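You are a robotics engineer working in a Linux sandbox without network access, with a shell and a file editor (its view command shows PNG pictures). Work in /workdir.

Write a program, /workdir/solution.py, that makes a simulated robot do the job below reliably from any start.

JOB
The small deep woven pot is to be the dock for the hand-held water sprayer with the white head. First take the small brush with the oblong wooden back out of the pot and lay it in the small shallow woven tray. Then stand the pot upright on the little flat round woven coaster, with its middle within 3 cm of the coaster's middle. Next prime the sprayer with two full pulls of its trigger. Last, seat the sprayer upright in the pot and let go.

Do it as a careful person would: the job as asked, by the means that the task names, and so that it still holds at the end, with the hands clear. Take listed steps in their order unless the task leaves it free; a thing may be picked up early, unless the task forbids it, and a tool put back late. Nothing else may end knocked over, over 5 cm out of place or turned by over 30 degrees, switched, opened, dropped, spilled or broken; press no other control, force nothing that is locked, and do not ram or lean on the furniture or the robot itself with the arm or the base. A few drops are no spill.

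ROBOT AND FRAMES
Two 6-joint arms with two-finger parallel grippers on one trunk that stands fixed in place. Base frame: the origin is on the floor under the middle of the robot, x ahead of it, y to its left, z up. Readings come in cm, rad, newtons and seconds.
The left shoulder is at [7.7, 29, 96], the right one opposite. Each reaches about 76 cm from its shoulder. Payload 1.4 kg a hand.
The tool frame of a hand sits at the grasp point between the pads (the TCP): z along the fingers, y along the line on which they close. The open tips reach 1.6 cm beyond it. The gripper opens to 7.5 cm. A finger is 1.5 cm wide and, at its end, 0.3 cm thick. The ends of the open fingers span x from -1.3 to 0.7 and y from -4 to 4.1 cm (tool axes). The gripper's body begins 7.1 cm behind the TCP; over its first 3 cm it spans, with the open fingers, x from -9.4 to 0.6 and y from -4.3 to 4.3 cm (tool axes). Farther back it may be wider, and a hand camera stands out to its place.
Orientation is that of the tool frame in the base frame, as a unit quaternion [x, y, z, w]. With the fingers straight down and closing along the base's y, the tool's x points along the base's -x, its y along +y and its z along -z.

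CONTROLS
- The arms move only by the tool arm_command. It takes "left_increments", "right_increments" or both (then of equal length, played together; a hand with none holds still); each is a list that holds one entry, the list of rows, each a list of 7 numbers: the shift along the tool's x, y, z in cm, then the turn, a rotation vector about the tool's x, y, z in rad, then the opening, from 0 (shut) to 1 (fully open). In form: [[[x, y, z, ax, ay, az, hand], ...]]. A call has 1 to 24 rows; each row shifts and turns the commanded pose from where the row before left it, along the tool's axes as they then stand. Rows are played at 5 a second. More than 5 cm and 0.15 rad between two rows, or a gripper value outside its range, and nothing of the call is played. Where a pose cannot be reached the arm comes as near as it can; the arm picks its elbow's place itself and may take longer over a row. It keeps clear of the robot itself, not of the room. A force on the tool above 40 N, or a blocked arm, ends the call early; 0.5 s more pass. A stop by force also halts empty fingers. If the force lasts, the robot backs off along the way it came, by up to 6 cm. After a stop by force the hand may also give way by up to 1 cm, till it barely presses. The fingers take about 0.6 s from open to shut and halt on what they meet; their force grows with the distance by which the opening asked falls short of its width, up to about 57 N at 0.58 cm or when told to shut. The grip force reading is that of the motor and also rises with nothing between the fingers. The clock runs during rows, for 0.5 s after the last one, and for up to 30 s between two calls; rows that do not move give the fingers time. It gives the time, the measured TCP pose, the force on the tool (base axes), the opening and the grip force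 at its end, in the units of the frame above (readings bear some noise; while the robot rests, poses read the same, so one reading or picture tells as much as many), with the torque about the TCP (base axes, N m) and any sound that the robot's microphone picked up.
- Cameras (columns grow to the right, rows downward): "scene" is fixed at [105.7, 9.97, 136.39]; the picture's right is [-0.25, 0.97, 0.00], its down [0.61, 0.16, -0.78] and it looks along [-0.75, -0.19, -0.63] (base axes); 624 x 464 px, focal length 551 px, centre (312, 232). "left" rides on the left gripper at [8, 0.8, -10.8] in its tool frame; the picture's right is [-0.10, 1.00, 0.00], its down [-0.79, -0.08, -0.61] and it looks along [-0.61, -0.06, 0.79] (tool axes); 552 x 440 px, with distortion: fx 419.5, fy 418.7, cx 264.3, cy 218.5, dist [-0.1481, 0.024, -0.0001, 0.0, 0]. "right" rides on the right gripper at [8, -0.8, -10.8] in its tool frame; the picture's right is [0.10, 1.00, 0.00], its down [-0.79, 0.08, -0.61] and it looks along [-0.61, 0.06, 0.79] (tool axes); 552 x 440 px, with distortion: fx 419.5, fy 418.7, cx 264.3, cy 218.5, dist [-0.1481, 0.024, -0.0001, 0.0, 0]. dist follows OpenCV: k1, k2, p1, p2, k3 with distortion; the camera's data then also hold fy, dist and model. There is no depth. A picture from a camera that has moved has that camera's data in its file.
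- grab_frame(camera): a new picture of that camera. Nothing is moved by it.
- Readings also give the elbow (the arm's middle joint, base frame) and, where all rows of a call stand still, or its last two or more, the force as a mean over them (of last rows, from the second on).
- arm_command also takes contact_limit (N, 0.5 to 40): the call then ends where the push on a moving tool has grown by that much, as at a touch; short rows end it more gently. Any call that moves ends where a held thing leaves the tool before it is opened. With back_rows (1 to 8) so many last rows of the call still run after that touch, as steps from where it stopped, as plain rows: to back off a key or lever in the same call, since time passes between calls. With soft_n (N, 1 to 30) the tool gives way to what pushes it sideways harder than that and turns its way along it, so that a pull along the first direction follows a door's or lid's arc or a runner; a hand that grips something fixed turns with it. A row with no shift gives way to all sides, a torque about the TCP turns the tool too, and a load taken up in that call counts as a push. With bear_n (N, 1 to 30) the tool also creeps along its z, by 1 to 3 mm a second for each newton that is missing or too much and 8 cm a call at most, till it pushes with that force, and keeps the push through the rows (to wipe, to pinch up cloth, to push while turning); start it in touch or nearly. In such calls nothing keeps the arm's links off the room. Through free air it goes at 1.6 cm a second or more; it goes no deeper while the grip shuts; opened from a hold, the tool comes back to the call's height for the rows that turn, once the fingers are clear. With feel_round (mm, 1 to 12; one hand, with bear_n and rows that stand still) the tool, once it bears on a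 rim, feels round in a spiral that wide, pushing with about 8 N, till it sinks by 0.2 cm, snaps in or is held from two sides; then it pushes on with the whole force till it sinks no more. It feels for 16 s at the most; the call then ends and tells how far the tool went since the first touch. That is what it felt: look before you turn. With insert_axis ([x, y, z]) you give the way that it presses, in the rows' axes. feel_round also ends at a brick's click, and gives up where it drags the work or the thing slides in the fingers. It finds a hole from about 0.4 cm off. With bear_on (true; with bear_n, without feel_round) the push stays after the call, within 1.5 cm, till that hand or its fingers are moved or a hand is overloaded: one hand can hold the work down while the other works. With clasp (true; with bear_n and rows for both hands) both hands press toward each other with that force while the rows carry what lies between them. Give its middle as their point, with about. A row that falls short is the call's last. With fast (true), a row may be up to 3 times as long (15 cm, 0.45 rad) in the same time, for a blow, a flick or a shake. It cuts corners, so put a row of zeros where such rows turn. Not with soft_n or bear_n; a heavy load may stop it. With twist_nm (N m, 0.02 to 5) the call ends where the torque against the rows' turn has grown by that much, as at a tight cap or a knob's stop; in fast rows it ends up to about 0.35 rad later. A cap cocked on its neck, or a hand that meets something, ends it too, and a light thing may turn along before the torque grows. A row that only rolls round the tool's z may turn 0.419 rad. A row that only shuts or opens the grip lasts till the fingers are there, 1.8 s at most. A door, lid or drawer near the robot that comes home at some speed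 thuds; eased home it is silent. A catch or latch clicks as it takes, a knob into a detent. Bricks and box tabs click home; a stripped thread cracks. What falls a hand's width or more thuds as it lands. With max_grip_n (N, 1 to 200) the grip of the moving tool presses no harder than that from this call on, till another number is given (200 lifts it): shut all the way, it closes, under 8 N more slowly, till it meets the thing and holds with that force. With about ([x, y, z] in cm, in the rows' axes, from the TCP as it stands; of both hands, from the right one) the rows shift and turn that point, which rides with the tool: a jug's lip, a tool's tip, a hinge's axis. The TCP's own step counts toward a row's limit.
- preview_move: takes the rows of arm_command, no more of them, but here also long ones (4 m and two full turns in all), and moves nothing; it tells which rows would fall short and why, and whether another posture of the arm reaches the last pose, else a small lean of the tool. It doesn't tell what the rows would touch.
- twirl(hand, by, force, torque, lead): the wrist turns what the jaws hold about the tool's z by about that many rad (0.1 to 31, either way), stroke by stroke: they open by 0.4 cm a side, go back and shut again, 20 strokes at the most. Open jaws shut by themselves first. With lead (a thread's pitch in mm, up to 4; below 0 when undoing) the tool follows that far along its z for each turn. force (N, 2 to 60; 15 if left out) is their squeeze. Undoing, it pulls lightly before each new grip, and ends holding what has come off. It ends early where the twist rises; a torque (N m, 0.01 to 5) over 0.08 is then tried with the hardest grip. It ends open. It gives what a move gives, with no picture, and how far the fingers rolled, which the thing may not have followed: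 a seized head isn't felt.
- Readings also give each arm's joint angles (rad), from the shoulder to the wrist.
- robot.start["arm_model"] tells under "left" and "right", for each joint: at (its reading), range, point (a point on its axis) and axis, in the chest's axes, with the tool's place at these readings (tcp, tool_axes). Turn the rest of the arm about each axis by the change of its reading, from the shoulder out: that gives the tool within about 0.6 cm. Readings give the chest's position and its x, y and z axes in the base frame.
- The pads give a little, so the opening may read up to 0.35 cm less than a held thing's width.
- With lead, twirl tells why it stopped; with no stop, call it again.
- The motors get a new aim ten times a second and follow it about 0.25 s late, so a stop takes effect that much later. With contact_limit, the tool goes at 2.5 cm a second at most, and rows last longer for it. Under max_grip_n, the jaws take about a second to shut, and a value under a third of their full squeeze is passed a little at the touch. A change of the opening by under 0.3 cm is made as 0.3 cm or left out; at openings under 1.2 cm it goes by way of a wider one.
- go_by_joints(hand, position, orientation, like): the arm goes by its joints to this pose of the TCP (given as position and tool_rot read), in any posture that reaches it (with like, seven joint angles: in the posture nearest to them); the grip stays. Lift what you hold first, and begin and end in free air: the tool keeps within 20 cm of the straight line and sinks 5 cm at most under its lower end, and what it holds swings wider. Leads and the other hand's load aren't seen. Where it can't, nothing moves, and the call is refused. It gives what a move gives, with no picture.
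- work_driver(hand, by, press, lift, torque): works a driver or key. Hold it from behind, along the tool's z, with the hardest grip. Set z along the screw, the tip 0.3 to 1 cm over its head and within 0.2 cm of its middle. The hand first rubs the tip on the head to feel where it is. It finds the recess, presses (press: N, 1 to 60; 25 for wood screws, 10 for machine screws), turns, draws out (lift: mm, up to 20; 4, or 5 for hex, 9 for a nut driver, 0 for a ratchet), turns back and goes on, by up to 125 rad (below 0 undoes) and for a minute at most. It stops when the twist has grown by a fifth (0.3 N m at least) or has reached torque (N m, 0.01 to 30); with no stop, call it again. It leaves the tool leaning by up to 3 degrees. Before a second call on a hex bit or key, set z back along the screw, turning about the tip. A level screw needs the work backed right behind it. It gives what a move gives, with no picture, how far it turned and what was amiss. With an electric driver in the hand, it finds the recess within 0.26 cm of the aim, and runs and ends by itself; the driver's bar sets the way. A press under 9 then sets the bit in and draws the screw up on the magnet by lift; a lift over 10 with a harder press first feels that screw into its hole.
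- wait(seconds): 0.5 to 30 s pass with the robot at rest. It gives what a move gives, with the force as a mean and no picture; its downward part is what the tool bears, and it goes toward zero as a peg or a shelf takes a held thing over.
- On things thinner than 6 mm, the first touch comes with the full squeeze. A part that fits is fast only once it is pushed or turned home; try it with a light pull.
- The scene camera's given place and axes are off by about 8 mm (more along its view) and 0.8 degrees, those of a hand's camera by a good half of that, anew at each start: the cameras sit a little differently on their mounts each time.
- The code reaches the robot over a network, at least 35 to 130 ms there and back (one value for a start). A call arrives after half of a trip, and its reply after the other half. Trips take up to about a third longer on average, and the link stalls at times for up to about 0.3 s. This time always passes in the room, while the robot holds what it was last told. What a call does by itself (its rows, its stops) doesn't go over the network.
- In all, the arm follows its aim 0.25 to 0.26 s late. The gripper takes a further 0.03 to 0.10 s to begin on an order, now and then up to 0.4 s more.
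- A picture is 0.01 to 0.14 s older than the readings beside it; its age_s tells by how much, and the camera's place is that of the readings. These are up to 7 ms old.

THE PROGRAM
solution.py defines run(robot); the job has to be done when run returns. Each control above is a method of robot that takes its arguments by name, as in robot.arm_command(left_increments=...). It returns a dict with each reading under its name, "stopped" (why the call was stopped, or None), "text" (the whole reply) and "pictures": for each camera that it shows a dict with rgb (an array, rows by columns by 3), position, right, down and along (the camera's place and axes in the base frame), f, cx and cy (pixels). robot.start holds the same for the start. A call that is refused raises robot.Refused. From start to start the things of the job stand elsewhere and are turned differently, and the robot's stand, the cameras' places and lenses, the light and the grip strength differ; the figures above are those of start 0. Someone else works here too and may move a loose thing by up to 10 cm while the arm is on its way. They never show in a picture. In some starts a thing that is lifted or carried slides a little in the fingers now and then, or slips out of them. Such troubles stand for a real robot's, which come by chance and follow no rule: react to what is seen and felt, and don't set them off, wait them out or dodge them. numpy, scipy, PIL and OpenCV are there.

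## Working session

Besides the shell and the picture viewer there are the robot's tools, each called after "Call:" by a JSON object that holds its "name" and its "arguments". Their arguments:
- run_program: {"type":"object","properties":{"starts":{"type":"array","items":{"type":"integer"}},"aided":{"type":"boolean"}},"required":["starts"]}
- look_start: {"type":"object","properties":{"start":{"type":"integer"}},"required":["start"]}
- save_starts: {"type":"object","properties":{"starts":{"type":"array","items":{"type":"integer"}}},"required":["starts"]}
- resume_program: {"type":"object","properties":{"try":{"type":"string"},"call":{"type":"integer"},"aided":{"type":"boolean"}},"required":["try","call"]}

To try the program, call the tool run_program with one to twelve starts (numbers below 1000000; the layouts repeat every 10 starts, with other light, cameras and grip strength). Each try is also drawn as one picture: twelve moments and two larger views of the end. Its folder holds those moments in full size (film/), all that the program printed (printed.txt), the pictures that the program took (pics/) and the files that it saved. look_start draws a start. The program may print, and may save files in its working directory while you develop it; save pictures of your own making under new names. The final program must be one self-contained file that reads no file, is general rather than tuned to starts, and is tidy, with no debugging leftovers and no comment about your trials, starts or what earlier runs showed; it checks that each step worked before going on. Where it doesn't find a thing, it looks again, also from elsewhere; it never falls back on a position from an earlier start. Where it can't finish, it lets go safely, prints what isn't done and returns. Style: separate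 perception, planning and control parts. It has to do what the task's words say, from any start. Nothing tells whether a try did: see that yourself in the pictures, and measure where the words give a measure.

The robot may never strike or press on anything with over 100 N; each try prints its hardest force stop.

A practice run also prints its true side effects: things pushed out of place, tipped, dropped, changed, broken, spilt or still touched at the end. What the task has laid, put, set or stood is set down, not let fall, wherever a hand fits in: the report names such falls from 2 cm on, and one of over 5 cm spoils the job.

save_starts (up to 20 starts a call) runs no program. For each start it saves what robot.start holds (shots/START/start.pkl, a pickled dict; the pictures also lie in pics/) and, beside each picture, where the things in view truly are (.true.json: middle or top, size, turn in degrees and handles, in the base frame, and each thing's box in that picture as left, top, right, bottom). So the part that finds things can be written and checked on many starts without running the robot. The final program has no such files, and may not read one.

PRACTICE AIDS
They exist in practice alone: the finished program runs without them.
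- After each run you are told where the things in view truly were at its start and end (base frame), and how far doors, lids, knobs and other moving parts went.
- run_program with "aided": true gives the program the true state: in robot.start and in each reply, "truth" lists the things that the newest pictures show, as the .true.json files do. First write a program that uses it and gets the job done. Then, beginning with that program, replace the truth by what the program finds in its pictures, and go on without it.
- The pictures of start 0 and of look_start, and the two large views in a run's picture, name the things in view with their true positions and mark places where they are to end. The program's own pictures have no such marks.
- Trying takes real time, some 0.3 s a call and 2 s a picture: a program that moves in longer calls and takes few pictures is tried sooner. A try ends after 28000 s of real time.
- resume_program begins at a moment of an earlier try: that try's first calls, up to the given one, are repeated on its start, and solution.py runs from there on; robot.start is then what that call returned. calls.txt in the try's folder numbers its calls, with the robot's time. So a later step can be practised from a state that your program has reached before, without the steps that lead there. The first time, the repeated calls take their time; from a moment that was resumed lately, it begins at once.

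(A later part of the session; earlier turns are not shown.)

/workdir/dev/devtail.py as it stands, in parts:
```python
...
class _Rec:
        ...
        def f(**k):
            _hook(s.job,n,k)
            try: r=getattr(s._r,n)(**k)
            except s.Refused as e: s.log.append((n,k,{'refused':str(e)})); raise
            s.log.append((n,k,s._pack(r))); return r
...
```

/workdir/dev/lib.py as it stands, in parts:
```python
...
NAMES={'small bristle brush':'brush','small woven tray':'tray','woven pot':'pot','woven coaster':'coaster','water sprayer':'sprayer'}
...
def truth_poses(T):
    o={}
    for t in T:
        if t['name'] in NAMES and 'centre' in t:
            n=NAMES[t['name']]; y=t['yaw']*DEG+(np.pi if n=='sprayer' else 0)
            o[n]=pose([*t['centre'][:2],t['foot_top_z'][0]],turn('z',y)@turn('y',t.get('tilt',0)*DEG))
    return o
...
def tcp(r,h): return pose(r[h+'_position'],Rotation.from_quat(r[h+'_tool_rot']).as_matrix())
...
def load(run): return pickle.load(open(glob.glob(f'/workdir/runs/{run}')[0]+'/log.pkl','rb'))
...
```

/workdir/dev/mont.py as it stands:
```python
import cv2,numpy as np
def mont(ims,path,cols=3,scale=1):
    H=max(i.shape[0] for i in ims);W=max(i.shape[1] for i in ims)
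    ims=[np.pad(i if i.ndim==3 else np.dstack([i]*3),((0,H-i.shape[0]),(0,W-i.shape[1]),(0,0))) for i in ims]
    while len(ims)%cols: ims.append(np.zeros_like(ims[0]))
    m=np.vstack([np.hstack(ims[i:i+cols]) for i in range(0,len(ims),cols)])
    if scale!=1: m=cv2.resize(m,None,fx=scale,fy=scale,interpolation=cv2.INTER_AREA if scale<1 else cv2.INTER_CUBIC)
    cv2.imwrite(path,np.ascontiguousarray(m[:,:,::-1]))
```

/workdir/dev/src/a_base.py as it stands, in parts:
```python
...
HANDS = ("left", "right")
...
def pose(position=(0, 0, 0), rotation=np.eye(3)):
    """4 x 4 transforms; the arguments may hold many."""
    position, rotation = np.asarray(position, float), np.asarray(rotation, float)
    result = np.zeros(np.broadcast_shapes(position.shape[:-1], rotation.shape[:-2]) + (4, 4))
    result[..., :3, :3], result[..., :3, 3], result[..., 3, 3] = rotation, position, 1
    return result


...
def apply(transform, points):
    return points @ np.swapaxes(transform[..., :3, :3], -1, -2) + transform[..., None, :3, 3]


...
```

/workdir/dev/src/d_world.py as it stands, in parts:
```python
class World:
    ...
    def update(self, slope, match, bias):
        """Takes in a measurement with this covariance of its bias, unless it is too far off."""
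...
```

View /workdir/view/a.png

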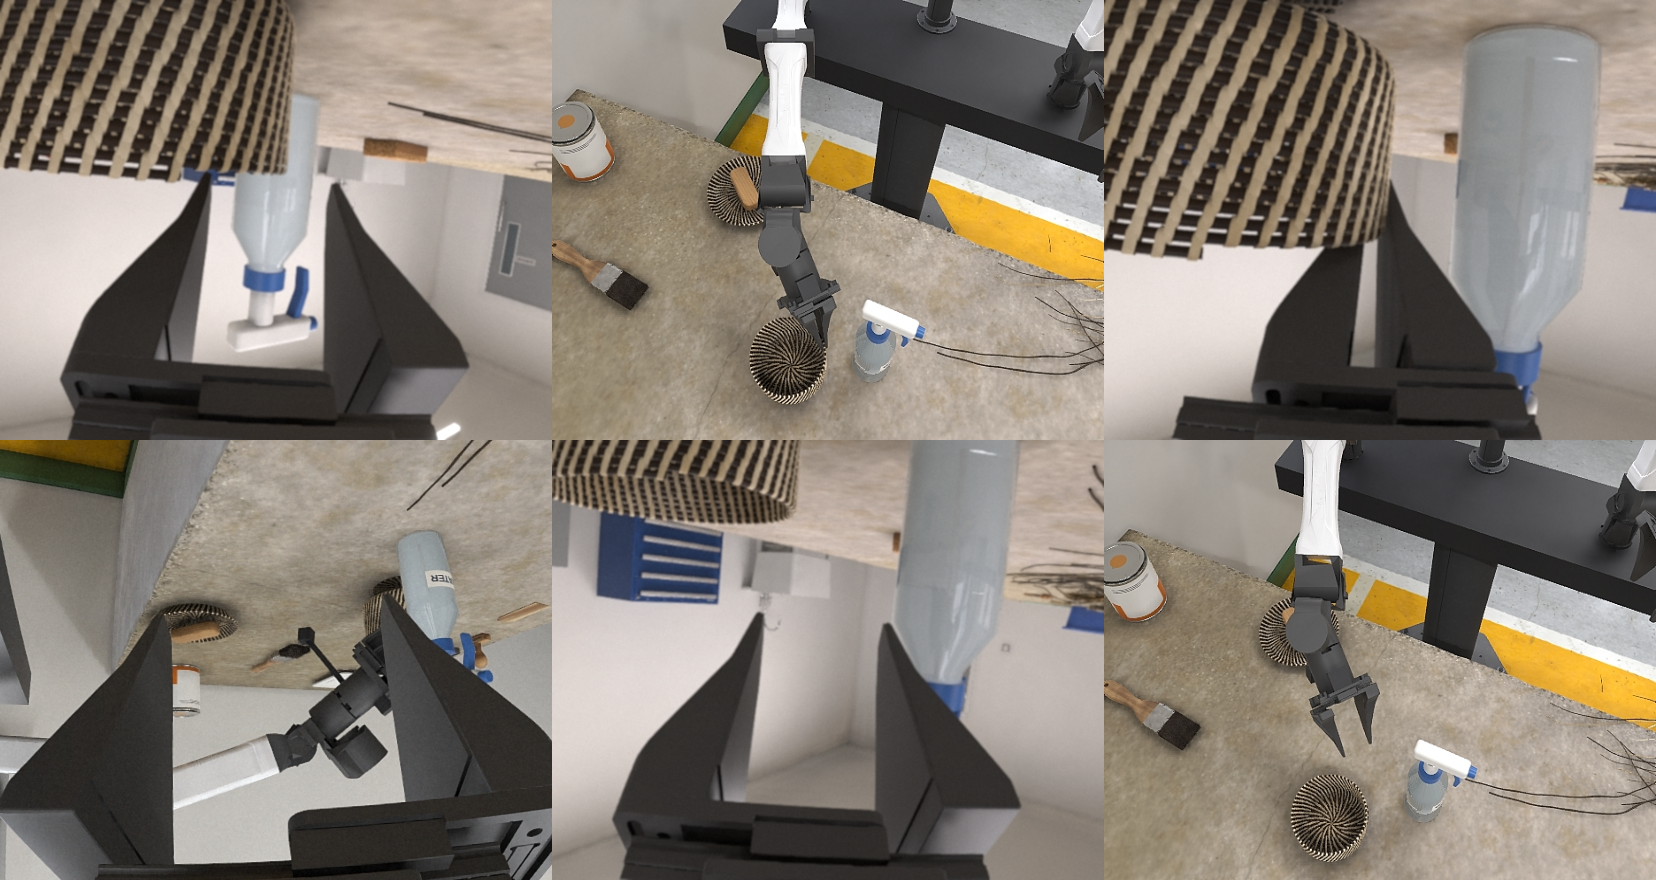

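```bash
cd /workdir/dev; python rp.py 025_start247 -v -t -r 0,72 2>&1 | cut -c1-230 | grep -v "^ *$" | tail -75
```

```text
  4 r reach/go n18 at[49.7 -6.4 86.3] m[-0.3  0.1  0.4] 0d o7.50 F[-11  -3  -1]   
  5 r reach/go n2 at[52.2 -6.5 84. ] m[-0.3  0.   0. ] 1d o7.50 F[-9 -3  0]   
  6 r reach/set_opening n2 at[52.4 -6.5 84. ] m[0.2 0.  0. ] 1d o6.00 F[-2  0  0]   
     7s: tra 31/1.00, pot 47/1.00, coa 60/1.00, bru 40/0.93, spr 96/0.99 8r: pot 35/0.90, coa XX 13/1.00, bru 39/1.00 || tra(-0.3,-0.0) pot(-0.1,-0.0) coa(-0.1,-0.3) bru(-0.1,-0.0,-0d) spr(-0.1,-0.2,1d)
        right in pot: [ 0.4 -3.  11.9] az 89 tilt 30 roll -0
        right in brush: [ 3.   0.5 11.5] az 180 tilt 30 roll -0
  9 r reach/settle n4 at[51.7 -4.8 80.3] m[0.5 0.  0.4] 1d o6.00 F[ 2 -1  3]   
     10r: pot 31/0.82, bru 35/1.00 || pot(-0.2,0.0) bru(-0.2,0.0,-0d)
        right in pot: [ 0.  -1.6  8.1] az 91 tilt 30 roll 1
        right in brush: [1.6 0.1 7.7] az -179 tilt 30 roll 1
 11 r reach/settle n2 at[51.6 -4.1 78.1] m[-0.  -0.2 -0.1] 0d o6.00 F[ 1 -1  1]   
     12r: pot 28/0.68, bru 30/1.00 || pot(-0.2,0.0) bru(-0.2,0.1,-0d)
        right in pot: [-0.1 -0.9  5.9] az 90 tilt 30 roll 0
        right in brush: [ 1.  -0.1  5.5] az 180 tilt 30 roll 0
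 13 r reach/settle n4 at[51.8 -3.  75.4] m[-0.3 -0.1 -0.2] 1d o6.00 F[-5 -3  2]   
 14 r pick/set_opening n2 at[51.9 -3.  75.4] m[0.1 0.  0. ] 0d o3.50 F[ 1 -1  1]   
 15 r pick/take_weight n4 at[51.6 -3.1 77.3] m[-0.4 -0.2 -1.9] 2d o3.50 F[ 1  0 -3]   
 16 r pick/settle n4 at[52.  -3.  83.4] m[0.  0.1 0.1] 0d o3.50 F[ 2  0 -2]   
 17 r move/put n5 at[50.2 -7.  83.3] m[-0.2  0.4  0.3] 0d o3.50 F[6 3 0]   
 18 r move/put n5 at[ 48.2 -12.   83.2] m[-0.1 -0.  -0. ] 0d o3.50 F[-1 -1 -1]   
 19 r move/put n5 at[ 47.  -16.   80.2] m[ 0.6 -0.   1.1] 2d o3.50 F[1 0 0]   
 20 r move/put n5 at[ 44.5 -20.8  79.5] m[-0.5  0.  -0.9] 1d o3.50 F[ 4  1 -3]   
 21 r move/put n2 at[ 43.9 -22.8  79.7] m[ 0.   0.1 -0. ] 0d o3.50 F[ 4  0 -2]   
     22s: tra 46/0.96, pot 60/1.00, coa 60/1.00, bru 21/0.95, spr 96/0.99 23r: tra 23/1.00, pot 14/0.70, bru 27/0.73 24l: tra 26/0.90, pot 54/0.90, coa 15/1.00, bru 17/0.71, spr 86/1.00 || tra(-0.2,-0.2) pot(-0.1,-0.1) coa(-0.0,-0
        right in brush: [-0.2  0.   3.6] az -180 tilt 29 roll -0
 25 r put/settle n1 at[ 44.7 -23.2  80. ] m[ 0.2 -0.1  0.7] 1d o3.50 F[-2  0  3]   
 26 r move/put n4 at[ 44.4 -23.   77.2] m[ 0.4 -0.2  0.2] 0d o3.50 F[-3 -2  3]   
 27 r move/put n1 at[ 44.4 -23.2  76.6] m[-0.   0.1 -0. ] 0d o3.50 F[-1  0  2]   
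 28 r put/touch_down n2 at[ 44.4 -23.2  76. ] m[-0.   0.   0.1] 0d o3.50 F[-1  0  1]   
 29 r put/touch_down n2 at[ 44.4 -23.2  75.4] m[ 0.  -0.   0.1] 0d o3.50 F[0 0 4]   
 30 r put/touch_down n2 at[ 44.4 -23.2  75.3] m[0.  0.  0.6] 0d o3.50 F[-3 -1  7]   
 31 r put/touch_down n2 at[ 44.4 -23.2  75.4] m[-0.1  0.1 -0.8] 1d o3.50 F[0 0 2]   
 32 r leave/set_opening n4 at[ 44.4 -23.2  75.4] m[ 0. -0. -0.] 0d o6.02 F[-1  0  2]   
 33 r release/leave n4 at[ 44.2 -23.1  77. ] m[-0.5 -0.  -0.8] 1d o6.02 F[ 0  0 -2]   
 34 r release/leave n4 at[ 44.3 -23.8  80. ] m[0.5 0.  0.2] 1d o6.02 F[ 5  1 -1]   
 35 r release/leave n3 at[ 43.2 -24.3  82.3] m[-0.6 -0.  -0.3] 1d o6.02 F[ 0  0 -2]   
 36 r release/leave n2 at[ 43.1 -24.9  84.1] m[ 0.  -0.1 -0. ] 0d o6.02 F[ 1  1 -3]   
     37r: tra 27/1.00, pot 31/0.76, coa XX 15/0.45, bru 45/1.00, spr XX 0/0.00 || tra(-0.1,-0.2) pot(-0.1,-0.2) bru(0.0,-0.1,0d)
        right in brush: [ 2.2 -0.  11.7] az 180 tilt 29 roll -0
     38s: tra 56/0.97, pot 60/1.00, coa 60/1.00, bru 60/1.00, spr 98/1.00 || tra(-0.1,-0.2) pot(-0.0,-0.2) coa(-0.0,-0.3) bru(0.1,-0.1,0d) spr(-0.1,-0.2,0d)
     39s: tra 56/0.97, pot 60/1.00, coa 60/1.00, bru 60/1.00, spr 97/1.00 || tra(-0.1,-0.2) pot(-0.0,-0.2) coa(-0.0,-0.3) bru(0.1,-0.0,-0d) spr(-0.1,-0.2,1d)
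 40 r reach/go n18 at[44.3 -1.2 85.6] m[0.4 0.1 1.3] 1d o6.02 F[0 0 4]   
 41 r reach/go n1 at[44.1 -1.5 83.8] m[-0.2  0.  -0.2] 0d o6.02 F[-1 -1  3]   
 42 r reach/set_opening n2 at[44.1 -1.5 83.8] m[ 0. -0. -0.] 0d o4.42 F[0 0 1]   
     43s: tra 60/1.00, pot 60/1.00, coa 60/1.00, bru 60/1.00, spr 97/1.00 44r: pot 25/0.76, spr 91/0.63 || tra(-0.2,-0.1) pot(0.0,-0.1) coa(-0.0,-0.3) bru(0.0,0.0,-0d) spr(-0.1,-0.2,0d)
        right in pot: [-8.2  1.7 11.2] az 30 tilt 59 roll 0
 45 r reach/settle n3 at[46.8  0.3 82. ] m[-0.3 -0.1 -0.2] 1d o4.42 F[-4 -3  4]   
     46r: pot 24/0.96, spr 89/0.66 || pot(0.0,-0.0) spr(-0.0,-0.2,0d)
        right in pot: [-5.6  3.6  9.3] az 30 tilt 60 roll 0
 47 r reach/settle n2 at[47.9  1.  80. ] m[-0.  -0.1  0.1] 0d o4.42 F[-4 -2  3]   
     48r: pot 18/0.75, spr 113/0.80 || pot(0.1,-0.1) spr(0.1,-0.1,0d)
        right in pot: [-4.6  4.1  7.1] az 30 tilt 60 roll -0
 49 r reach/settle n5 at[50.   2.  77.8] m[0.2 0.1 0.3] 1d o4.42 F[-4 -2  3]   
 50 r pick/set_opening n2 at[50.2  2.  77.9] m[ 0.2 -0.   0.1] 0d o0.61 F[-3 -3  3]   
 51 r pick/take_weight n4 at[50.1  1.9 80.3] m[-0.2 -0.2 -1.3] 1d o0.58 F[ 3  1 -4]   
 52 r move/put n5 at[53.3  2.4 82.9] m[-0.1  0.   0.9] 1d o0.58 F[-6 -2  0]   
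 53 r move/put n5 at[58.5  3.1 82.8] m[0.  0.1 0.1] 1d o0.58 F[-7 -3  0]   
 54 r move/put n5 at[63.8  3.6 82.8] m[0.1 0.1 0.1] 0d o0.58 F[-2  0  0]   
 55 r move/put n4 at[67.9  4.2 82.2] m[ 0.   0.1 -0.3] 1d o0.58 F[-14  -6   1]   
     56s: tra 33/1.00, pot 42/1.00, bru 40/1.00, spr 96/0.99 57r: pot 18/1.00, spr XX 0/0.00 58l: tra 27/0.93, coa 16/0.89, bru 49/1.00, spr 82/1.00 || tra(-0.2,-0.1) pot*(0.4,-0.1) coa(0.1,-0.3) bru(0.0,0.1,-0d) spr(0.1,-0.2,-0d)
        right in pot: [-2.6  5.2  5.5] az 30 tilt 61 roll 0
 59 r put/settle n2 at[67.9  3.7 82.9] m[-0.1 -0.1 -1.3] 1d o0.58 F[16  7 -3]   
 60 r move/put n6 at[67.6  3.5 79.5] m[0.3 0.2 1.8] 1d o0.58 F[1 1 2]   
 61 r move/put n1 at[67.8  3.8 79.1] m[-0.2 -0.1 -0.6] 1d o0.58 F[-16  -8   3]   
 62 r put/touch_down n2 at[68.   3.9 78.8] m[0.2 0.1 0.4] 0d o0.58 F[-15  -6   4]   
 63 r put/touch_down n2 at[68.3  4.  78.8] m[0.3 0.  0.7] 1d o0.58 F[-9 -4  3]   
 64 r put/touch_down n2 at[68.3  4.  78.9] m[-0.  -0.2 -0.8] 0d o0.58 F[-1 -1  0]   
 65 r leave/set_opening n4 at[68.4  4.1 79.2] m[0.1 0.1 0.3] 0d o4.37 F[-5 -2  2]   
 66 r release/leave n6 at[67.8  3.8 78.8] m[-0.5 -0.2 -2.2] 2d o4.37 F[-8 -4  0]   
 67 r release/leave n5 at[67.5  3.3 83.4] m[0.  0.5 0.9] 1d o4.37 F[11  5 -2]   
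 68 r release/leave n4 at[65.8  0.9 83.6] m[ 0.1 -0.3 -0.3] 0d o4.37 F[-2  0 -1]   
 69 r release/leave n3 at[64.2 -0.5 85.7] m[-0.   0.   0.2] 0d o4.37 F[ 8  4 -2]   
     70r: pot XX 16/0.57, spr 16/0.89 || spr(0.1,-0.2,-1d)
     71s: tra 27/1.00, pot 60/1.00, spr 96/0.99 || tra(-0.2,-0.1) pot(-0.1,-0.2) spr(0.0,-0.2,-1d)
     72s: tra 27/1.00, pot 60/1.00, spr 97/0.99 || tra(-0.3,-0.1) pot(-0.1,-0.3) spr(0.0,-0.2,-0d)
```

```bash
cd /workdir/dev; cat > cr.py <<'E'
"""creep while putting down: cr.py thing GLOB..."""
from lib import *
nm=sys.argv[1]; base={'pot':'coaster','sprayer':'pot','brush':'tray'}[nm]
for g in sys.argv[2:]:
  for d in sorted(glob.glob(f'/workdir/runs/{g}*')):
    if not os.path.exists(d+'/log.pkl'): continue
    L=pickle.load(open(d+'/log.pkl','rb')); T={}; seq=[]; done=False
    for i,(n,k,r) in enumerate(L):
        T.update(truth_poses(r.get('truth') or []))
        if n=='grab_frame': seq=[]; continue
        if n!='arm_command' or nm not in T or base not in T or 'left_position' not in r: continue
        h='left' if 'left_increments' in k else 'right'; rows=np.array(k[h+'_increments'][0])
        sh=np.array([7.7,29 if h=='left' else -29]); u=T[base][:2,3]-sh; D=np.linalg.norm(u); u/=D
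        o=(T[nm]-T[base])[:2,3]
        if np.linalg.norm(o)<4 and np.linalg.norm(np.array(r[h+'_position'])[:2]-T[nm][:2,3])<9:
            if rows[-1,6]>0:
                if len(seq)>2: print(os.path.basename(d)[:3],d[-3:],f'D{D:.0f}',' '.join(seq),f'=> {o@u:.1f},{u[0]*o[1]-u[1]*o[0]:.1f}'); break
            else: seq.append(f'{o@u:.1f}/{T[nm][2,3]-72.38:.1f}')
E
python cr.py pot 016 020 021 022 025 2>&1 | sort -k3,3 | tail -36
```

```text
022 212 D62 -1.5/4.0 -1.2/1.2 -0.8/0.6 -0.4/0.4 -0.8/-0.1 => -0.8,-0.8
016 155 D63 -0.8/0.9 -0.4/0.9 -0.4/0.5 -0.4/-0.1 0.0/0.0 0.0/0.0 => 0.1,-0.3
016 159 D63 -0.5/0.7 -0.1/0.4 0.2/0.5 0.3/-0.2 0.4/-0.2 0.4/-0.2 => 0.4,0.0
020 185 D63 -0.1/1.9 -0.0/0.9 -0.1/0.0 -0.0/-0.1 0.4/-0.1 0.4/-0.1 => 0.4,0.0
020 189 D63 0.2/1.6 0.1/1.0 0.0/0.1 0.2/-0.1 0.6/-0.1 0.5/-0.1 => 0.5,-0.0
021 195 D63 -0.1/3.2 0.0/0.6 0.2/0.4 0.3/-0.1 0.5/0.0 0.5/0.0 => 0.5,-0.1
021 199 D63 0.2/4.0 0.1/0.5 0.0/0.1 0.3/-0.1 0.6/-0.1 0.6/-0.1 => 0.6,0.4
022 205 D63 0.1/3.9 0.1/1.0 0.1/0.0 0.3/0.0 0.3/-0.1 => 0.3,-0.1
022 209 D63 0.4/3.7 0.4/0.8 0.3/-0.1 0.6/-0.2 0.6/-0.2 => 0.4,0.1
016 158 D64 0.5/2.5 -0.7/1.1 0.7/3.0 -0.6/0.0 -0.1/0.4 0.1/0.3 -0.2/-0.2 => -0.3,-0.1
020 188 D64 -0.3/0.5 -0.3/0.2 -0.0/-0.1 0.3/0.0 0.3/0.0 => 0.3,-0.3
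016 154 D65 -1.3/0.9 -1.3/0.3 -1.1/-0.2 -0.7/-0.1 -0.3/0.0 -0.2/-0.1 => -0.2,0.0
020 184 D65 -1.4/0.7 -0.7/1.5 -1.1/-0.1 -0.7/0.0 -0.6/0.0 => -0.6,-0.1
020 194 D65 -1.6/-0.3 -0.8/0.0 -0.8/-0.6 -0.6/-0.6 -0.7/-0.6 => -0.1,0.1
022 204 D65 -1.2/2.8 -1.5/-0.2 -0.9/-0.2 -0.5/-0.2 -0.5/-0.2 => -0.4,-0.3
016 153 D66 -0.6/0.6 0.2/0.9 0.1/-0.2 0.4/-0.2 0.4/-0.2 => 0.4,-0.1
020 183 D66 1.3/0.3 1.2/-0.3 1.3/-0.2 1.5/-0.2 => 1.5,0.1
020 193 D66 -1.4/0.1 -0.7/1.5 -0.7/0.4 -0.5/-0.2 -0.4/-0.5 -0.3/-0.5 -0.4/-0.5 => -0.4,-0.4
021 198 D66 0.0/3.3 0.1/1.4 0.4/0.1 0.4/-0.2 0.9/-0.3 0.9/-0.3 => 1.0,-0.3
021 203 D66 -0.5/2.5 -0.1/0.3 0.1/-0.1 0.4/-0.1 0.4/-0.1 => 0.2,0.2
022 208 D66 -0.3/2.4 0.6/4.2 0.0/1.0 0.3/0.1 0.7/-0.1 0.7/-0.1 => 0.7,-0.2
022 213 D66 -0.6/1.9 -0.7/1.8 0.2/3.6 -0.0/0.4 0.1/-0.2 0.2/-0.2 0.3/-0.2 => 0.2,0.5
016 156 D71 -0.8/0.7 -0.7/0.2 -0.3/-0.1 -0.1/-0.1 -0.2/-0.1 => -0.2,0.2
016 157 D71 -2.9/0.0 -1.6/2.0 -2.2/0.6 -1.8/-0.2 -1.7/-0.5 -1.5/-0.5 -1.5/-0.5 => -1.1,-0.6
020 187 D71 -1.8/0.5 -1.7/-0.3 -1.5/-0.3 -1.4/-0.4 => -1.2,-0.5
021 186 D71 -1.3/2.0 -0.7/0.7 -0.2/-0.1 -0.0/-0.4 -0.1/-0.3 => 0.0,0.7
021 196 D71 -0.7/2.4 -0.1/0.2 0.2/0.2 0.2/-0.4 0.5/-0.4 0.5/-0.4 => 0.3,-0.4
021 197 D71 -2.0/2.8 -2.2/-0.5 -1.8/-0.5 -1.4/-0.6 -1.4/-0.5 => -0.9,-0.6
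021 206 D71 -0.8/2.2 -0.1/1.1 -0.4/-0.1 0.0/-0.3 -0.1/-0.3 => 0.0,-0.9
021 207 D71 -1.4/3.1 -2.7/1.5 -0.8/6.5 -1.8/-0.4 -2.0/-0.4 -1.8/-0.5 -2.0/-0.5 => -1.7,0.6
022 216 D71 -1.6/1.3 -0.4/3.7 -1.0/2.6 -0.9/-0.3 -0.5/-0.5 -0.3/-0.5 -0.2/-0.5 => -0.2,-0.7
022 217 D71 -0.6/3.2 -0.8/2.3 -0.3/3.1 -0.6/0.5 -0.3/-0.1 0.5/-0.3 0.4/-0.3 0.6/-0.3 => 0.7,0.6
022 226 D71 -1.4/1.6 0.1/4.9 -1.1/2.8 -0.4/0.8 -0.5/-0.2 -0.2/-0.2 -0.1/-0.2 => -0.0,-0.4
022 227 D71 -1.6/0.0 -1.2/-0.2 -0.8/-0.3 -0.8/-0.3 => -0.6,0.4
025 247 D71 0.1/4.2 -0.6/0.5 -0.1/0.0 0.0/-0.2 0.3/-0.2 0.3/-0.2 => 0.3,-0.5
025 256 D71 -0.9/2.5 -0.1/1.8 -0.9/-0.1 -0.5/-0.1 -0.5/-0.1 => -0.4,-0.6
```

```bash
cd /workdir; for f in 024_start247/pics/057_right 025_start247/pics/056_right 024_start247/pics/068_right 025_start247/pics/067_right 024_start247/pics/084_right 025_start247/pics/082_right; do python -c "
import json;d=json.load(open('runs/$f.json'));print('$f',d['position'],d['along'])"; done; python - <<'E' 2>&1 | tail
import cv2,numpy as np
a='/workdir/runs/024_start247/pics/'; b='/workdir/runs/025_start247/pics/'
def c(p): return cv2.resize(cv2.imread(p+'.png')[250:464,190:400],None,fx=2,fy=2,interpolation=cv2.INTER_CUBIC)
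def r(p): return cv2.resize(cv2.imread(p+'.png'),(420,428))
top=[c(a+'047_scene'),c(a+'067_scene'),r(a+'068_right'),c(a+'085_scene')]; bot=[c(b+'046_scene'),c(b+'066_scene'),r(b+'067_right'),c(b+'083_scene')]
cv2.imwrite('/workdir/view/a.png',np.vstack([np.hstack(top),np.hstack(bot)]))
E
```

```text
024_start247/pics/057_right [37.02, -6.27, 78.04] [0.8274, 0.537, 0.1649]
025_start247/pics/056_right [36.86, -6.24, 78.14] [0.827, 0.5374, 0.1652]
024_start247/pics/068_right [60.05, -6.41, 80.67] [0.5956, 0.7866, 0.163]
025_start247/pics/067_right [59.7, -6.39, 80.06] [0.6021, 0.7857, 0.1421]
024_start247/pics/084_right [56.51, -11.42, 82.75] [0.585, 0.7879, 0.192]
025_start247/pics/082_right [56.26, -10.96, 83.46] [0.597, 0.7803, 0.1862]
```

View /workdir/view/a.png

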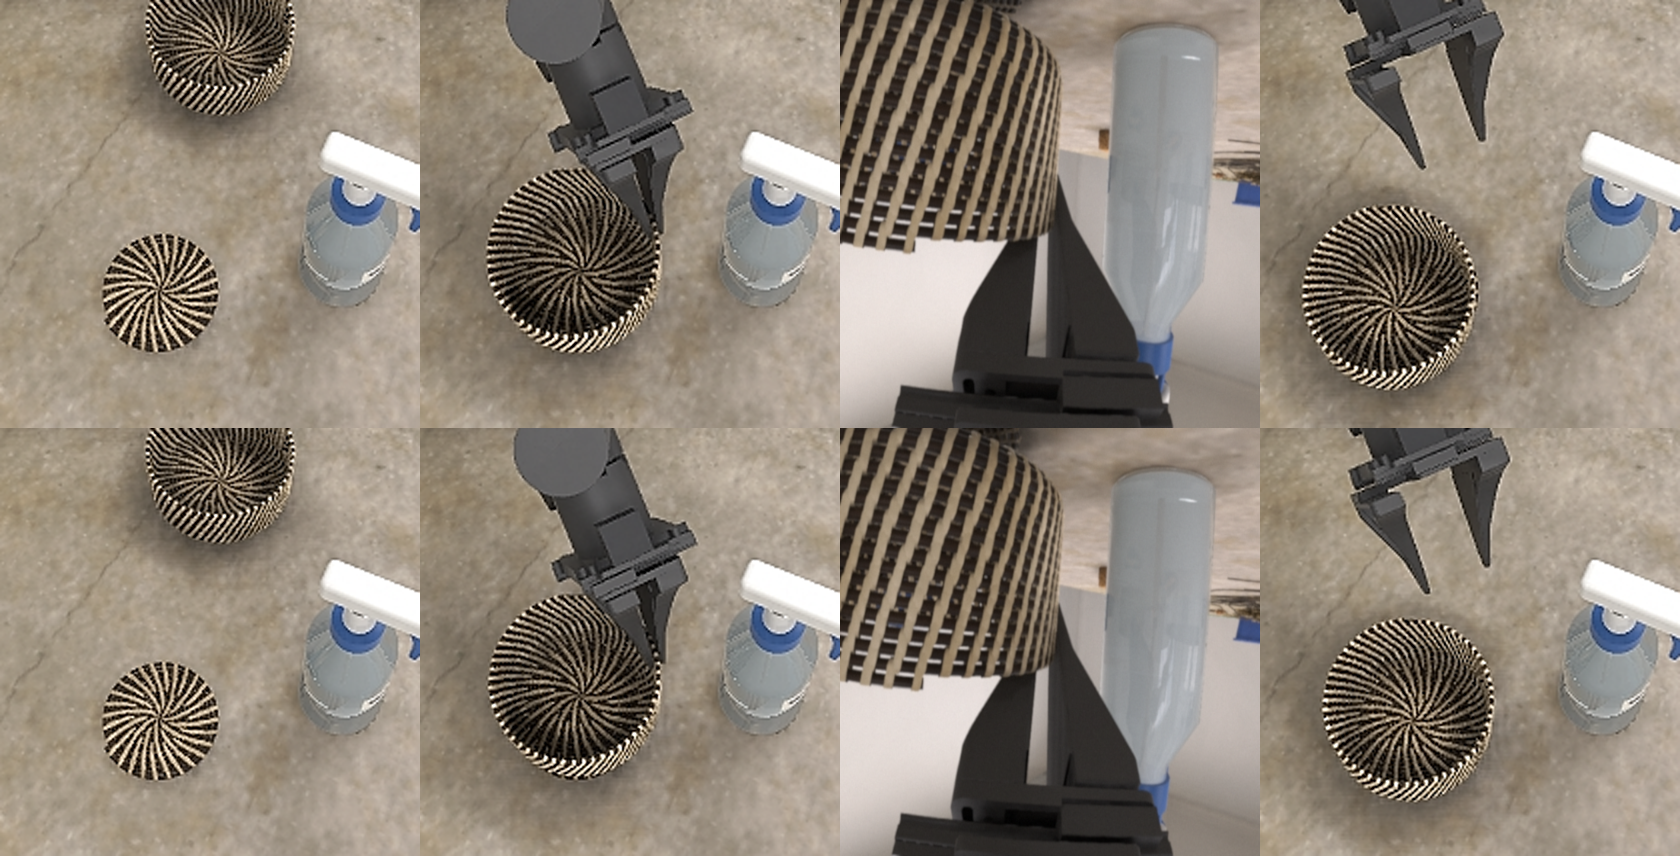

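```bash
cd /workdir/dev; python - <<'E' 2>&1 | tail -60
from lib import *
for run,lo,hi in (('025_start247',52,66),('022_start217',55,70),('022_start213',53,64)):
    L=load(run); print(run)
    for i in range(lo,hi):
        n,k,r=L[i]; t=[t for t in r.get('truth') or [] if NAMES.get(t['name'])=='pot' and 'centre' in t]
        s=f"{i} {n[:4]} t{r.get('clock',0):.2f}"
        if 'right_position' in r:
            s+=f" read {r['right_position']} q {np.round(r['right_joint angles'],3)[[0,1,3,4,5,6]]} F{r['right_ft_force'][0]:.0f}"
        if t: s+=f" pot {t[0]['centre']} tilt {t[0]['tilt']}"
        if t and 'right_position' in r: s+=f" d {np.round(np.array(t[0]['centre'])-r['right_position'],1)}"
        print(s)
E
```

```text
025_start247
52 arm_ t65.20 read [53.26, 2.35, 82.91] q [ 0.59  0.74  1.82 -0.49  1.55  0.05] F-6 pot [56.5, -2.7, 79.7] tilt 2 d [ 3.2 -5.1 -3.2]
53 arm_ t66.70 read [58.49, 3.06, 82.78] q [ 0.52  0.89  1.54 -0.37  1.42 -0.04] F-7 pot [62.2, -1.6, 79.6] tilt 2 d [ 3.7 -4.7 -3.2]
54 arm_ t68.30 read [63.78, 3.64, 82.81] q [ 0.46  1.09  1.13 -0.13  1.26 -0.13] F-2 pot [68.0, -0.5, 79.5] tilt 2 d [ 4.2 -4.1 -3.3]
55 arm_ t69.80 read [67.93, 4.22, 82.18] q [ 0.42  1.4   0.51  0.21  1.17 -0.19] F-14 pot [71.5, 0.0, 77.1] tilt 3 d [ 3.6 -4.2 -5.1]
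56 grab t0.00 pot [71.5, 0.0, 77.0] tilt 4
57 grab t0.00 pot [71.5, 0.0, 77.1] tilt 4
58 grab t0.00 pot [71.6, 0.0, 77.3] tilt 3
59 arm_ t72.20 read [67.94, 3.67, 82.88] q [ 0.41  1.33  0.64  0.12  1.16 -0.18] F16 pot [72.6, 0.0, 80.0] tilt 3 d [ 4.7 -3.7 -2.9]
60 arm_ t74.00 read [67.58, 3.49, 79.49] q [ 0.41  1.37  0.69  0.04  1.15 -0.2 ] F1 pot [72.0, -0.3, 76.2] tilt 3 d [ 4.4 -3.8 -3.3]
61 arm_ t74.80 read [67.84, 3.85, 79.08] q [ 0.42  1.4   0.65  0.04  1.16 -0.19] F-16 pot [72.5, -0.2, 75.8] tilt 3 d [ 4.7 -4.  -3.3]
62 arm_ t75.80 read [68.03, 3.91, 78.82] q [ 0.42  1.42  0.63  0.04  1.17 -0.19] F-15 pot [72.6, -0.2, 75.6] tilt 3 d [ 4.6 -4.1 -3.2]
63 arm_ t76.80 read [68.29, 3.96, 78.8] q [ 0.42  1.43  0.61  0.03  1.17 -0.19] F-9 pot [72.9, -0.1, 75.6] tilt 3 d [ 4.6 -4.1 -3.2]
64 arm_ t77.80 read [68.3, 4.01, 78.92] q [ 0.42  1.44  0.6   0.04  1.17 -0.19] F-1 pot [72.9, -0.1, 75.6] tilt 3 d [ 4.6 -4.1 -3.3]
65 arm_ t79.50 read [68.41, 4.07, 79.18] q [ 0.42  1.44  0.59  0.04  1.17 -0.19] F-5 pot [72.9, -0.1, 75.3] tilt 0 d [ 4.5 -4.2 -3.9]
022_start217
55 arm_ t76.10 read [54.02, 2.62, 83.05] q [ 0.58  0.76  1.79 -0.5   1.52  0.04] F-6 pot [57.5, -2.2, 79.5] tilt 5 d [ 3.5 -4.8 -3.5]
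56 arm_ t77.60 read [59.42, 3.29, 82.92] q [ 0.51  0.92  1.48 -0.34  1.38 -0.05] F-8 pot [63.3, -1.1, 79.4] tilt 5 d [ 3.9 -4.4 -3.5]
57 arm_ t79.20 read [64.81, 4.1, 82.96] q [ 0.45  1.14  1.02 -0.07  1.24 -0.14] F-13 pot [69.5, 0.5, 79.3] tilt 7 d [ 4.7 -3.6 -3.7]
58 arm_ t80.50 read [68.04, 4.33, 82.23] q [ 0.42  1.41  0.51  0.19  1.16 -0.19] F-15 pot [72.2, 0.8, 77.1] tilt 7 d [ 4.2 -3.5 -5.1]
59 grab t0.00 pot [72.2, 0.8, 77.2] tilt 7
60 grab t0.00 pot [72.3, 0.8, 77.4] tilt 7
61 grab t0.00 pot [72.5, 0.9, 77.8] tilt 7
62 arm_ t84.00 read [67.78, 4.22, 84.21] q [ 0.43  1.41  0.4   0.34  1.18 -0.23] F-10 pot [71.8, 0.1, 79.0] tilt 4 d [ 4.  -4.1 -5.2]
63 arm_ t84.90 read [67.03, 4.26, 81.75] q [ 0.44  1.44  0.4   0.35  1.19 -0.22] F-7 pot [71.5, 0.2, 78.1] tilt 4 d [ 4.5 -4.1 -3.7]
64 arm_ t86.20 read [67.41, 4.16, 82.75] q [ 0.43  1.42  0.41  0.33  1.17 -0.24] F-5 pot [71.9, 0.7, 79.0] tilt 4 d [ 4.5 -3.5 -3.8]
65 arm_ t87.70 read [67.41, 4.36, 80.07] q [ 0.43  1.5   0.35  0.32  1.19 -0.22] F-4 pot [71.7, 0.4, 76.4] tilt 4 d [ 4.3 -4.  -3.7]
66 arm_ t88.70 read [67.67, 4.2, 79.5] q [ 0.43  1.51  0.36  0.29  1.18 -0.23] F2 pot [71.9, 0.5, 75.9] tilt 4 d [ 4.2 -3.7 -3.6]
67 arm_ t89.90 read [68.1, 4.35, 79.1] q [ 0.43  1.51  0.4   0.23  1.18 -0.24] F0 pot [72.7, 0.8, 75.7] tilt 5 d [ 4.6 -3.6 -3.4]
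68 arm_ t90.80 read [68.11, 4.34, 79.13] q [ 0.43  1.52  0.38  0.24  1.18 -0.24] F-6 pot [72.6, 0.7, 75.8] tilt 5 d [ 4.5 -3.6 -3.3]
69 arm_ t91.70 read [67.54, 4.12, 78.05] q [ 0.43  1.49  0.48  0.19  1.18 -0.24] F12 pot [72.8, 0.8, 75.8] tilt 5 d [ 5.3 -3.3 -2.2]
022_start213
53 arm_ t71.50 read [60.76, -11.69, 83.93] q [ 0.3   0.73  1.74 -0.35  1.45 -0.13] F-7 pot [58.9, -7.1, 79.0] tilt 5 d [-1.9  4.6 -4.9]
54 arm_ t73.10 read [66.4, -10.88, 84.2] q [ 0.29  0.91  1.4  -0.19  1.47 -0.1 ] F-9 pot [64.8, -6.1, 79.2] tilt 5 d [-1.6  4.8 -5. ]
55 arm_ t74.70 read [71.99, -10.26, 83.32] q [ 0.28  1.18  0.87  0.08  1.51 -0.08] F-16 pot [69.9, -5.6, 77.6] tilt 5 d [-2.1  4.7 -5.7]
56 grab t0.00 pot [70.0, -5.6, 77.7] tilt 5
57 grab t0.00 pot [70.1, -5.5, 78.0] tilt 5
58 grab t0.00 pot [70.3, -5.5, 78.4] tilt 5
59 arm_ t78.00 read [72.34, -9.67, 85.1] q [ 0.29  1.24  0.67  0.27  1.5  -0.07] F-17 pot [69.1, -5.6, 78.1] tilt 6 d [-3.2  4.1 -7. ]
60 arm_ t78.80 read [71.64, -10.38, 82.93] q [ 0.28  1.26  0.66  0.31  1.51 -0.07] F-2 pot [69.1, -5.8, 78.0] tilt 7 d [-2.5  4.6 -4.9]
61 arm_ t80.00 read [72.36, -9.68, 84.6] q [ 0.28  1.26  0.64  0.28  1.5  -0.07] F4 pot [69.9, -5.3, 79.4] tilt 4 d [-2.5  4.4 -5.2]
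62 arm_ t81.90 read [72.19, -10.16, 81.19] q [ 0.28  1.3   0.68  0.22  1.52 -0.07] F1 pot [69.8, -5.7, 76.3] tilt 6 d [-2.4  4.5 -4.9]
63 arm_ t82.70 read [72.12, -9.9, 80.52] q [ 0.28  1.31  0.69  0.2   1.5  -0.07] F5 pot [69.8, -5.4, 75.7] tilt 5 d [-2.3  4.5 -4.8]
```

```bash
cd /workdir/dev; cat > mv.py <<'E'
"""does the hand move between a call's end and the next picture"""
from lib import *
allv=[]
for g in sys.argv[1:]:
  for d in sorted(glob.glob(f'/workdir/runs/{g}*')):
    if not os.path.exists(d+'/log.pkl'): continue
    L=pickle.load(open(d+'/log.pkl','rb')); out=[]
    def gp(p): return pose(p['position'],Rotation.from_matrix(np.array([p['right'],p['down'],p['along']]).T).as_matrix())
    s=L[0][2]; mount={h:inv(tcp(s,h))@gp(s['pictures'][h]) for h in HANDS}; last=s
    for i,(n,k,r) in enumerate(L):
        if n=='arm_command' and 'left_position' in r: last=r
        if n=='grab_frame' and k['camera'] in HANDS:
            h=k['camera']; t=gp(r['pictures'][h])@inv(mount[h]); e=(t-tcp(last,h))[:3,3]; allv.append(np.linalg.norm(e))
            if np.linalg.norm(e)>.4: out.append(f'{i}{h[0]}{np.round(e,1)}')
    if out: print(os.path.basename(d),' '.join(out))
print(len(allv),np.percentile(allv,[50,75,90,95,99,100]))
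E
python mv.py 021 022 025 2>&1 | tail -30; python - <<'E'
from lib import *
L=load('025_start247'); print(L[57][2].keys(), L[57][2]['text'][:300])
E
```

```text
021_start207 59l[ 0.2 -0.2  0.5]
022_start227 59l[ 0.2 -0.1  0.3]
025_start247 57r[-0.2 -0.1 -0.5]
569 [0.09 0.12 0.15 0.17 0.25 0.54]
dict_keys(['stopped', 'text', 'taken', 'truth', 'pictures']) taken
```

```bash
cd /workdir/dev; cat > an.py <<'E'
"""transient gaps between reading and truth with a load: an.py GLOB..."""
from lib import *
R=[]
for g in sys.argv[1:]:
  for d in sorted(glob.glob(f'/workdir/runs/{g}*')):
    if not os.path.exists(d+'/log.pkl'): continue
    L=pickle.load(open(d+'/log.pkl','rb')); last=L[0][2]; seq=[]
    for i,(n,k,r) in enumerate(L):
        if n!='arm_command' or 'left_position' not in r: continue
        h='left' if 'left_increments' in k else 'right'; rows=np.array(k[h+'_increments'][0]); o=r[h+'_opening']
        nm='pot' if o<1.9 else 'trig' if o>4.3 else 'sprayer' if r[h+'_position'][2]>84.5 else 'brush'
        t=[t for t in r.get('truth') or [] if NAMES.get(t['name'])==nm and 'centre' in t]
        if rows[-1,6]==0 and t and r[h+'_finger_force']>10 and nm in('pot','sprayer'):
            q=np.array(r[h+'_joint angles'])[[0,1,3,4,5,6]]; q0=np.array(last[h+'_joint angles'])[[0,1,3,4,5,6]]
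            loc=apply(inv(tcp(r,h)),np.array([t[0]['centre']]))[0]
            seq.append((d[-12:],i,nm,tcp(r,h),loc,q,q-q0,len(rows),r['clock']-last['clock'],t[0]['foot_top_z'][0]))
        elif rows[-1,6]>0:
            if len(seq)>6:
                med=np.median([s[4] for s in seq[2:]],0)
                for s in seq[2:]:
                    if s[9]>72.6: R.append((s[0],s[1],s[2],s[3][:3,:3]@(s[4]-med),s[5],s[6],s[7],s[8]))
            seq=[]
        last=r
print(len(R))
el=np.array([r[4][2] for r in R]); dz=np.array([r[3][2] for r in R]); de=np.array([r[5][2]/r[6] for r in R])
for lo,hi in ((0,.5),(.5,.7),(.7,.9),(.9,1.1),(1.1,1.4),(1.4,3)):
    m=(el>lo)&(el<=hi)
    if m.any(): print(lo,hi,m.sum(),'dz pct',np.percentile(dz[m],[0,5,25,50,75,95,100]).round(1))
for r in sorted(R,key=lambda r:-abs(r[3][2]))[:int(os.environ.get('N',32))]: print(r[0],r[1],r[2],r[3].round(1),'elbow',r[4][2].round(2),'dq',r[5][1:4].round(2),'rows',r[6])
print('fast but fine')
for r in sorted([r for r in R if abs(r[3][2])<.4],key=lambda r:r[5][2]/r[6])[:8]: print(r[0],r[1],r[2],r[3].round(1),'elbow',r[4][2].round(2),'dq',r[5][1:4].round(2),'rows',r[6])
E
python an.py 016 020 021 022 025 2>&1 | tail -50
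```

```text
938
0 0.5 9 dz pct [-1.9 -1.9 -0.3 -0.2 -0.1  1.   1.2]
0.5 0.7 23 dz pct [-2.1 -1.8 -0.1 -0.   0.   0.4  0.7]
0.7 0.9 72 dz pct [-0.7 -0.5 -0.2 -0.1 -0.   0.   0.1]
0.9 1.1 151 dz pct [-0.4 -0.3 -0.1 -0.   0.   0.1  0.2]
1.1 1.4 271 dz pct [-0.5 -0.3 -0.1  0.   0.1  0.2  0.4]
1.4 3 412 dz pct [-0.5 -0.2 -0.   0.   0.1  0.2  1.5]
022_start213 59 pot [-1.2 -0.6 -2.1] elbow 0.67 dq [ 0.05 -0.2   0.18] rows 1
021_start207 118 pot [-1.  -0.4 -1.9] elbow 0.38 dq [ 0.07 -0.21  0.21] rows 1
022_start217 62 pot [-0.5 -0.4 -1.8] elbow 0.4 dq [ 0.   -0.11  0.14] rows 1
025_start247 55 pot [-0.9 -0.2 -1.8] elbow 0.51 dq [ 0.31 -0.62  0.34] rows 4
022_start217 58 pot [-0.4  0.1 -1.6] elbow 0.51 dq [ 0.26 -0.51  0.26] rows 3
020_start186 52 pot [-0.8  0.1  1.5] elbow 1.83 dq [ 0.08 -0.22  0.15] rows 5
021_start207 61 pot [ 0.7 -0.   1.2] elbow 0.38 dq [ 0.07 -0.18  0.19] rows 1
022_start213 55 pot [-0.3  0.  -0.7] elbow 0.87 dq [ 0.27 -0.53  0.28] rows 5
020_start187 58 pot [ 0.3 -0.2  0.7] elbow 0.53 dq [ 0.18 -0.37  0.19] rows 3
022_start227 57 pot [ 0.3 -0.2  0.6] elbow 0.49 dq [ 0.25 -0.51  0.27] rows 4
021_start201 107 sprayer [-0.2  0.5 -0.5] elbow 1.3 dq [-0.12 -0.01  0.14] rows 4
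021_start203 56 pot [-0.4  0.  -0.5] elbow 0.84 dq [ 0.08 -0.15  0.07] rows 1
016_start161 143 sprayer [-0.1  0.4 -0.5] elbow 1.31 dq [-0.12 -0.01  0.13] rows 4
022_start212 108 sprayer [ 0.1 -0.8 -0.5] elbow 1.42 dq [-0.13  0.    0.12] rows 4
020_start189 110 sprayer [ 0.1 -0.2 -0.5] elbow 0.87 dq [-0.09 -0.07  0.15] rows 4
022_start211 106 sprayer [ 0.   0.2 -0.5] elbow 1.29 dq [-0.1  -0.03  0.14] rows 4
022_start204 108 sprayer [-0.2  0.3 -0.5] elbow 1.11 dq [-0.12  0.    0.14] rows 4
022_start208 110 sprayer [ 0.2 -0.5 -0.5] elbow 0.87 dq [-0.12  0.01  0.12] rows 5
021_start198 108 sprayer [ 0.2 -0.4 -0.5] elbow 0.89 dq [-0.11  0.01  0.1 ] rows 5
016_start151 107 sprayer [-0.   0.3 -0.4] elbow 1.29 dq [-0.12 -0.01  0.15] rows 4
020_start191 107 sprayer [ 0.   0.2 -0.4] elbow 1.35 dq [-0.12 -0.01  0.14] rows 4
016_start154 105 sprayer [-0.1  0.2 -0.4] elbow 1.14 dq [-0.11 -0.01  0.13] rows 4
022_start209 129 sprayer [ 0.2 -0.4 -0.4] elbow 1.25 dq [-0.12  0.    0.12] rows 4
022_start208 111 sprayer [-0.  -0.2 -0.4] elbow 1.01 dq [-0.1   0.15 -0.04] rows 5
021_start197 53 pot [-0.3  0.1  0.4] elbow 1.56 dq [ 0.08 -0.15  0.06] rows 5
025_start247 59 pot [0.1 0.3 0.4] elbow 0.64 dq [-0.07  0.13 -0.09] rows 2
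021_start207 57 pot [ 0.2 -0.2  0.4] elbow 0.56 dq [ 0.25 -0.5   0.26] rows 4
016_start158 111 sprayer [-0.  -0.2 -0.4] elbow 0.9 dq [-0.11  0.01  0.11] rows 5
016_start158 112 sprayer [-0.  -0.1 -0.4] elbow 1.06 dq [-0.11  0.17 -0.07] rows 5
021_start199 109 sprayer [ 0.2 -0.4 -0.4] elbow 1.09 dq [-0.11 -0.02  0.12] rows 4
021_start197 54 pot [-0.3  0.1  0.4] elbow 1.35 dq [ 0.11 -0.22  0.12] rows 5
022_start213 123 sprayer [ 0.1  0.1 -0.4] elbow 1.52 dq [-0.01 -0.   -0.06] rows 4
fast but fine
016_start158 60 pot [0.1 0.1 0. ] elbow 0.53 dq [ 0.08 -0.22  0.18] rows 1
020_start184 54 pot [-0.   0.1 -0.1] elbow 0.77 dq [ 0.07 -0.16  0.09] rows 1
020_start194 52 pot [-0.1 -0.  -0.1] elbow 0.76 dq [ 0.07 -0.14  0.07] rows 1
022_start226 56 pot [-0.2  0.2 -0.1] elbow 0.7 dq [ 0.2 -0.4  0.2] rows 3
016_start157 55 pot [ 0.2 -0.1  0.3] elbow 0.55 dq [ 0.19 -0.4   0.2 ] rows 3
020_start191 54 pot [-0.1  0.  -0. ] elbow 0.84 dq [ 0.06 -0.13  0.06] rows 1
016_start156 55 pot [-0.2  0.1 -0.1] elbow 0.7 dq [ 0.19 -0.38  0.21] rows 3
021_start196 56 pot [-0.2  0.  -0. ] elbow 0.72 dq [ 0.19 -0.38  0.21] rows 3
```

```bash
cd /workdir/dev; python - <<'E' 2>&1 | tail
from lib import *
L=load('025_start247'); rows=np.round(L[55][1]['right_increments'][0],4).tolist()
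open('/workdir/solution.py','w').write(f'''
import numpy as np
def pot(r): return [t['centre'] for t in r.get('truth',[]) if t['name']=='woven pot' and 'centre' in t]
def run(robot):
    r=robot.arm_command(right_increments=[{rows}])
    print(r['clock'],r['right_position'],pot(r))
    for i in range(22):
        g=robot.grab_frame(camera='right'); print(g['pictures']['right']['position'],pot(g))
    for i in range(3):
        r=robot.wait(seconds=0.5); print(r['clock'],r['right_position'],pot(r))
''')
print(rows)
E
```

```text
[[-0.418, -0.6412, 0.7267, -0.0118, 0.0031, -0.0099, 0.0], [-0.3891, -0.6617, 0.7069, -0.0179, 0.001, -0.0099, 0.0], [-0.2587, -0.6801, 0.7578, -0.0179, 0.001, -0.0099, 0.0], [-0.2462, -0.6906, 0.736, -0.0179, 0.001, -0.0099, 0.0]]
```

Call:
{"name": "resume_program", "arguments": {"try": "025_start247", "call": 54, "aided": true}}

```text
start 247: the program ran to its end; ended at 74 s after 26 calls; force stops 0; side effects: woven pot is still touched; picture: runs/026_start247/film.png
truly, at the start (base frame, cm): small bristle brush middle [52.0, -3.9, 74.1], turned -90.0 degrees; small woven tray middle [44.3, -23.5, 73.1], turned 112.0 degrees; woven pot middle [52.0, -3.9, 75.0], turned -90.0 degrees; woven coaster middle [72.4, 0.2, 72.2], turned -27.0 degrees; trigger of the sprayer middle [65.0, 16.0, 89.1], turned to -0.0 degrees (shut 0.0, open 20.0); water sprayer middle [65.0, 12.1, 79.8], turned -90.0 degrees; woven pot top [52.0, -3.9, 72.3], turned -90.0 degrees; spray head of the water sprayer middle [65.0, 13.8, 83.1], turned -90.0 degrees; whole vine middle [50.1, 41.3, 72.4]
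truly, at the end (base frame, cm): small bristle brush middle [44.3, -23.6, 74.1], turned -130.0 degrees; small woven tray middle [44.3, -23.5, 73.1], turned 112.0 degrees; woven pot middle [72.1, 0.3, 78.6], turned -60.0 degrees; woven coaster middle [72.4, 0.2, 72.2], turned -27.0 degrees; trigger of the sprayer middle [65.0, 16.0, 89.1], turned to -0.0 degrees (shut 0.0, open 20.0); water sprayer middle [65.0, 12.1, 79.8], turned -90.0 degrees; woven pot top [72.0, 0.4, 76.0], turned -60.0 degrees; spray head of the water sprayer middle [65.0, 13.8, 83.1], turned -90.0 degrees; peeled vine middle [35.6, 47.6, 72.1]; whole vine middle [50.1, 41.3, 72.4]; whole vine middle [51.2, 42.0, 72.4]; whole vine middle [41.3, 56.3, 72.4]; whole vine middle [51.1, 50.9, 72.4]; blank plywood tag middle [107.0, 1.0, 72.1], turned 90.0 degrees; long whole vine middle [35.3, 67.5, 72.2]; whole vine middle [45.0, 66.3, 72.7]
truly, parts that move: trigger of the sprayer turns from 0 (shut) to 20 (open) degrees: -0 at the start, -0 to -0 on the way, -0 at the end
69.8 [67.87, 4.24, 82.13] [[71.5, 0.0, 77.1]]
[59.76 -6.28 80.16] [[71.4, 0.0, 77.0]]
[59.65 -6.33 80.04] [[71.5, 0.0, 77.1]]
[59.6  -6.36 79.98] [[71.5, 0.1, 77.3]]
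[59.58 -6.37 79.96] [[71.6, 0.1, 77.6]]
[59.58 -6.37 79.96] [[71.8, 0.2, 77.8]]
[59.59 -6.36 79.98] [[71.9, 0.2, 78.2]]
[59.7  -6.32 80.13] [[72.0, 0.3, 78.4]]
[59.77 -6.28 80.25] [[72.0, 0.3, 78.5]]
[59.78 -6.28 80.26] [[72.0, 0.3, 78.6]]
[59.78 -6.28 80.26] [[72.0, 0.3, 78.6]]
[59.78 -6.28 80.26] [[72.0, 0.3, 78.6]]
[59.78 -6.28 80.26] [[72.1, 0.3, 78.6]]
[59.78 -6.28 80.26] [[72.1, 0.3, 78.6]]
[59.78 -6.28 80.26] [[72.1, 0.3, 78.6]]
[59.78 -6.28 80.26] [[72.1, 0.3, 78.6]]
[59.78 -6.28 80.26] [[72.1, 0.3, 78.6]]
[59.78 -6.28 80.26] [[72.1, 0.3, 78.6]]
[59.78 -6.28 80.26] [[72.1, 0.3, 78.6]]
[59.78 -6.28 80.26] [[72.1, 0.3, 78.6]]
[59.78 -6.28 80.26] [[72.1, 0.3, 78.6]]
[59.78 -6.28 80.26] [[72.1, 0.3, 78.6]]
[59.78 -6.28 80.26] [[72.1, 0.3, 78.6]]
72.2 [67.8, 4.2, 81.98] [[72.1, 0.3, 78.6]]
73.3 [67.81, 4.19, 81.99] [[72.1, 0.3, 78.6]]
74.3 [67.81, 4.19, 82.0] [[72.1, 0.3, 78.6]]
```

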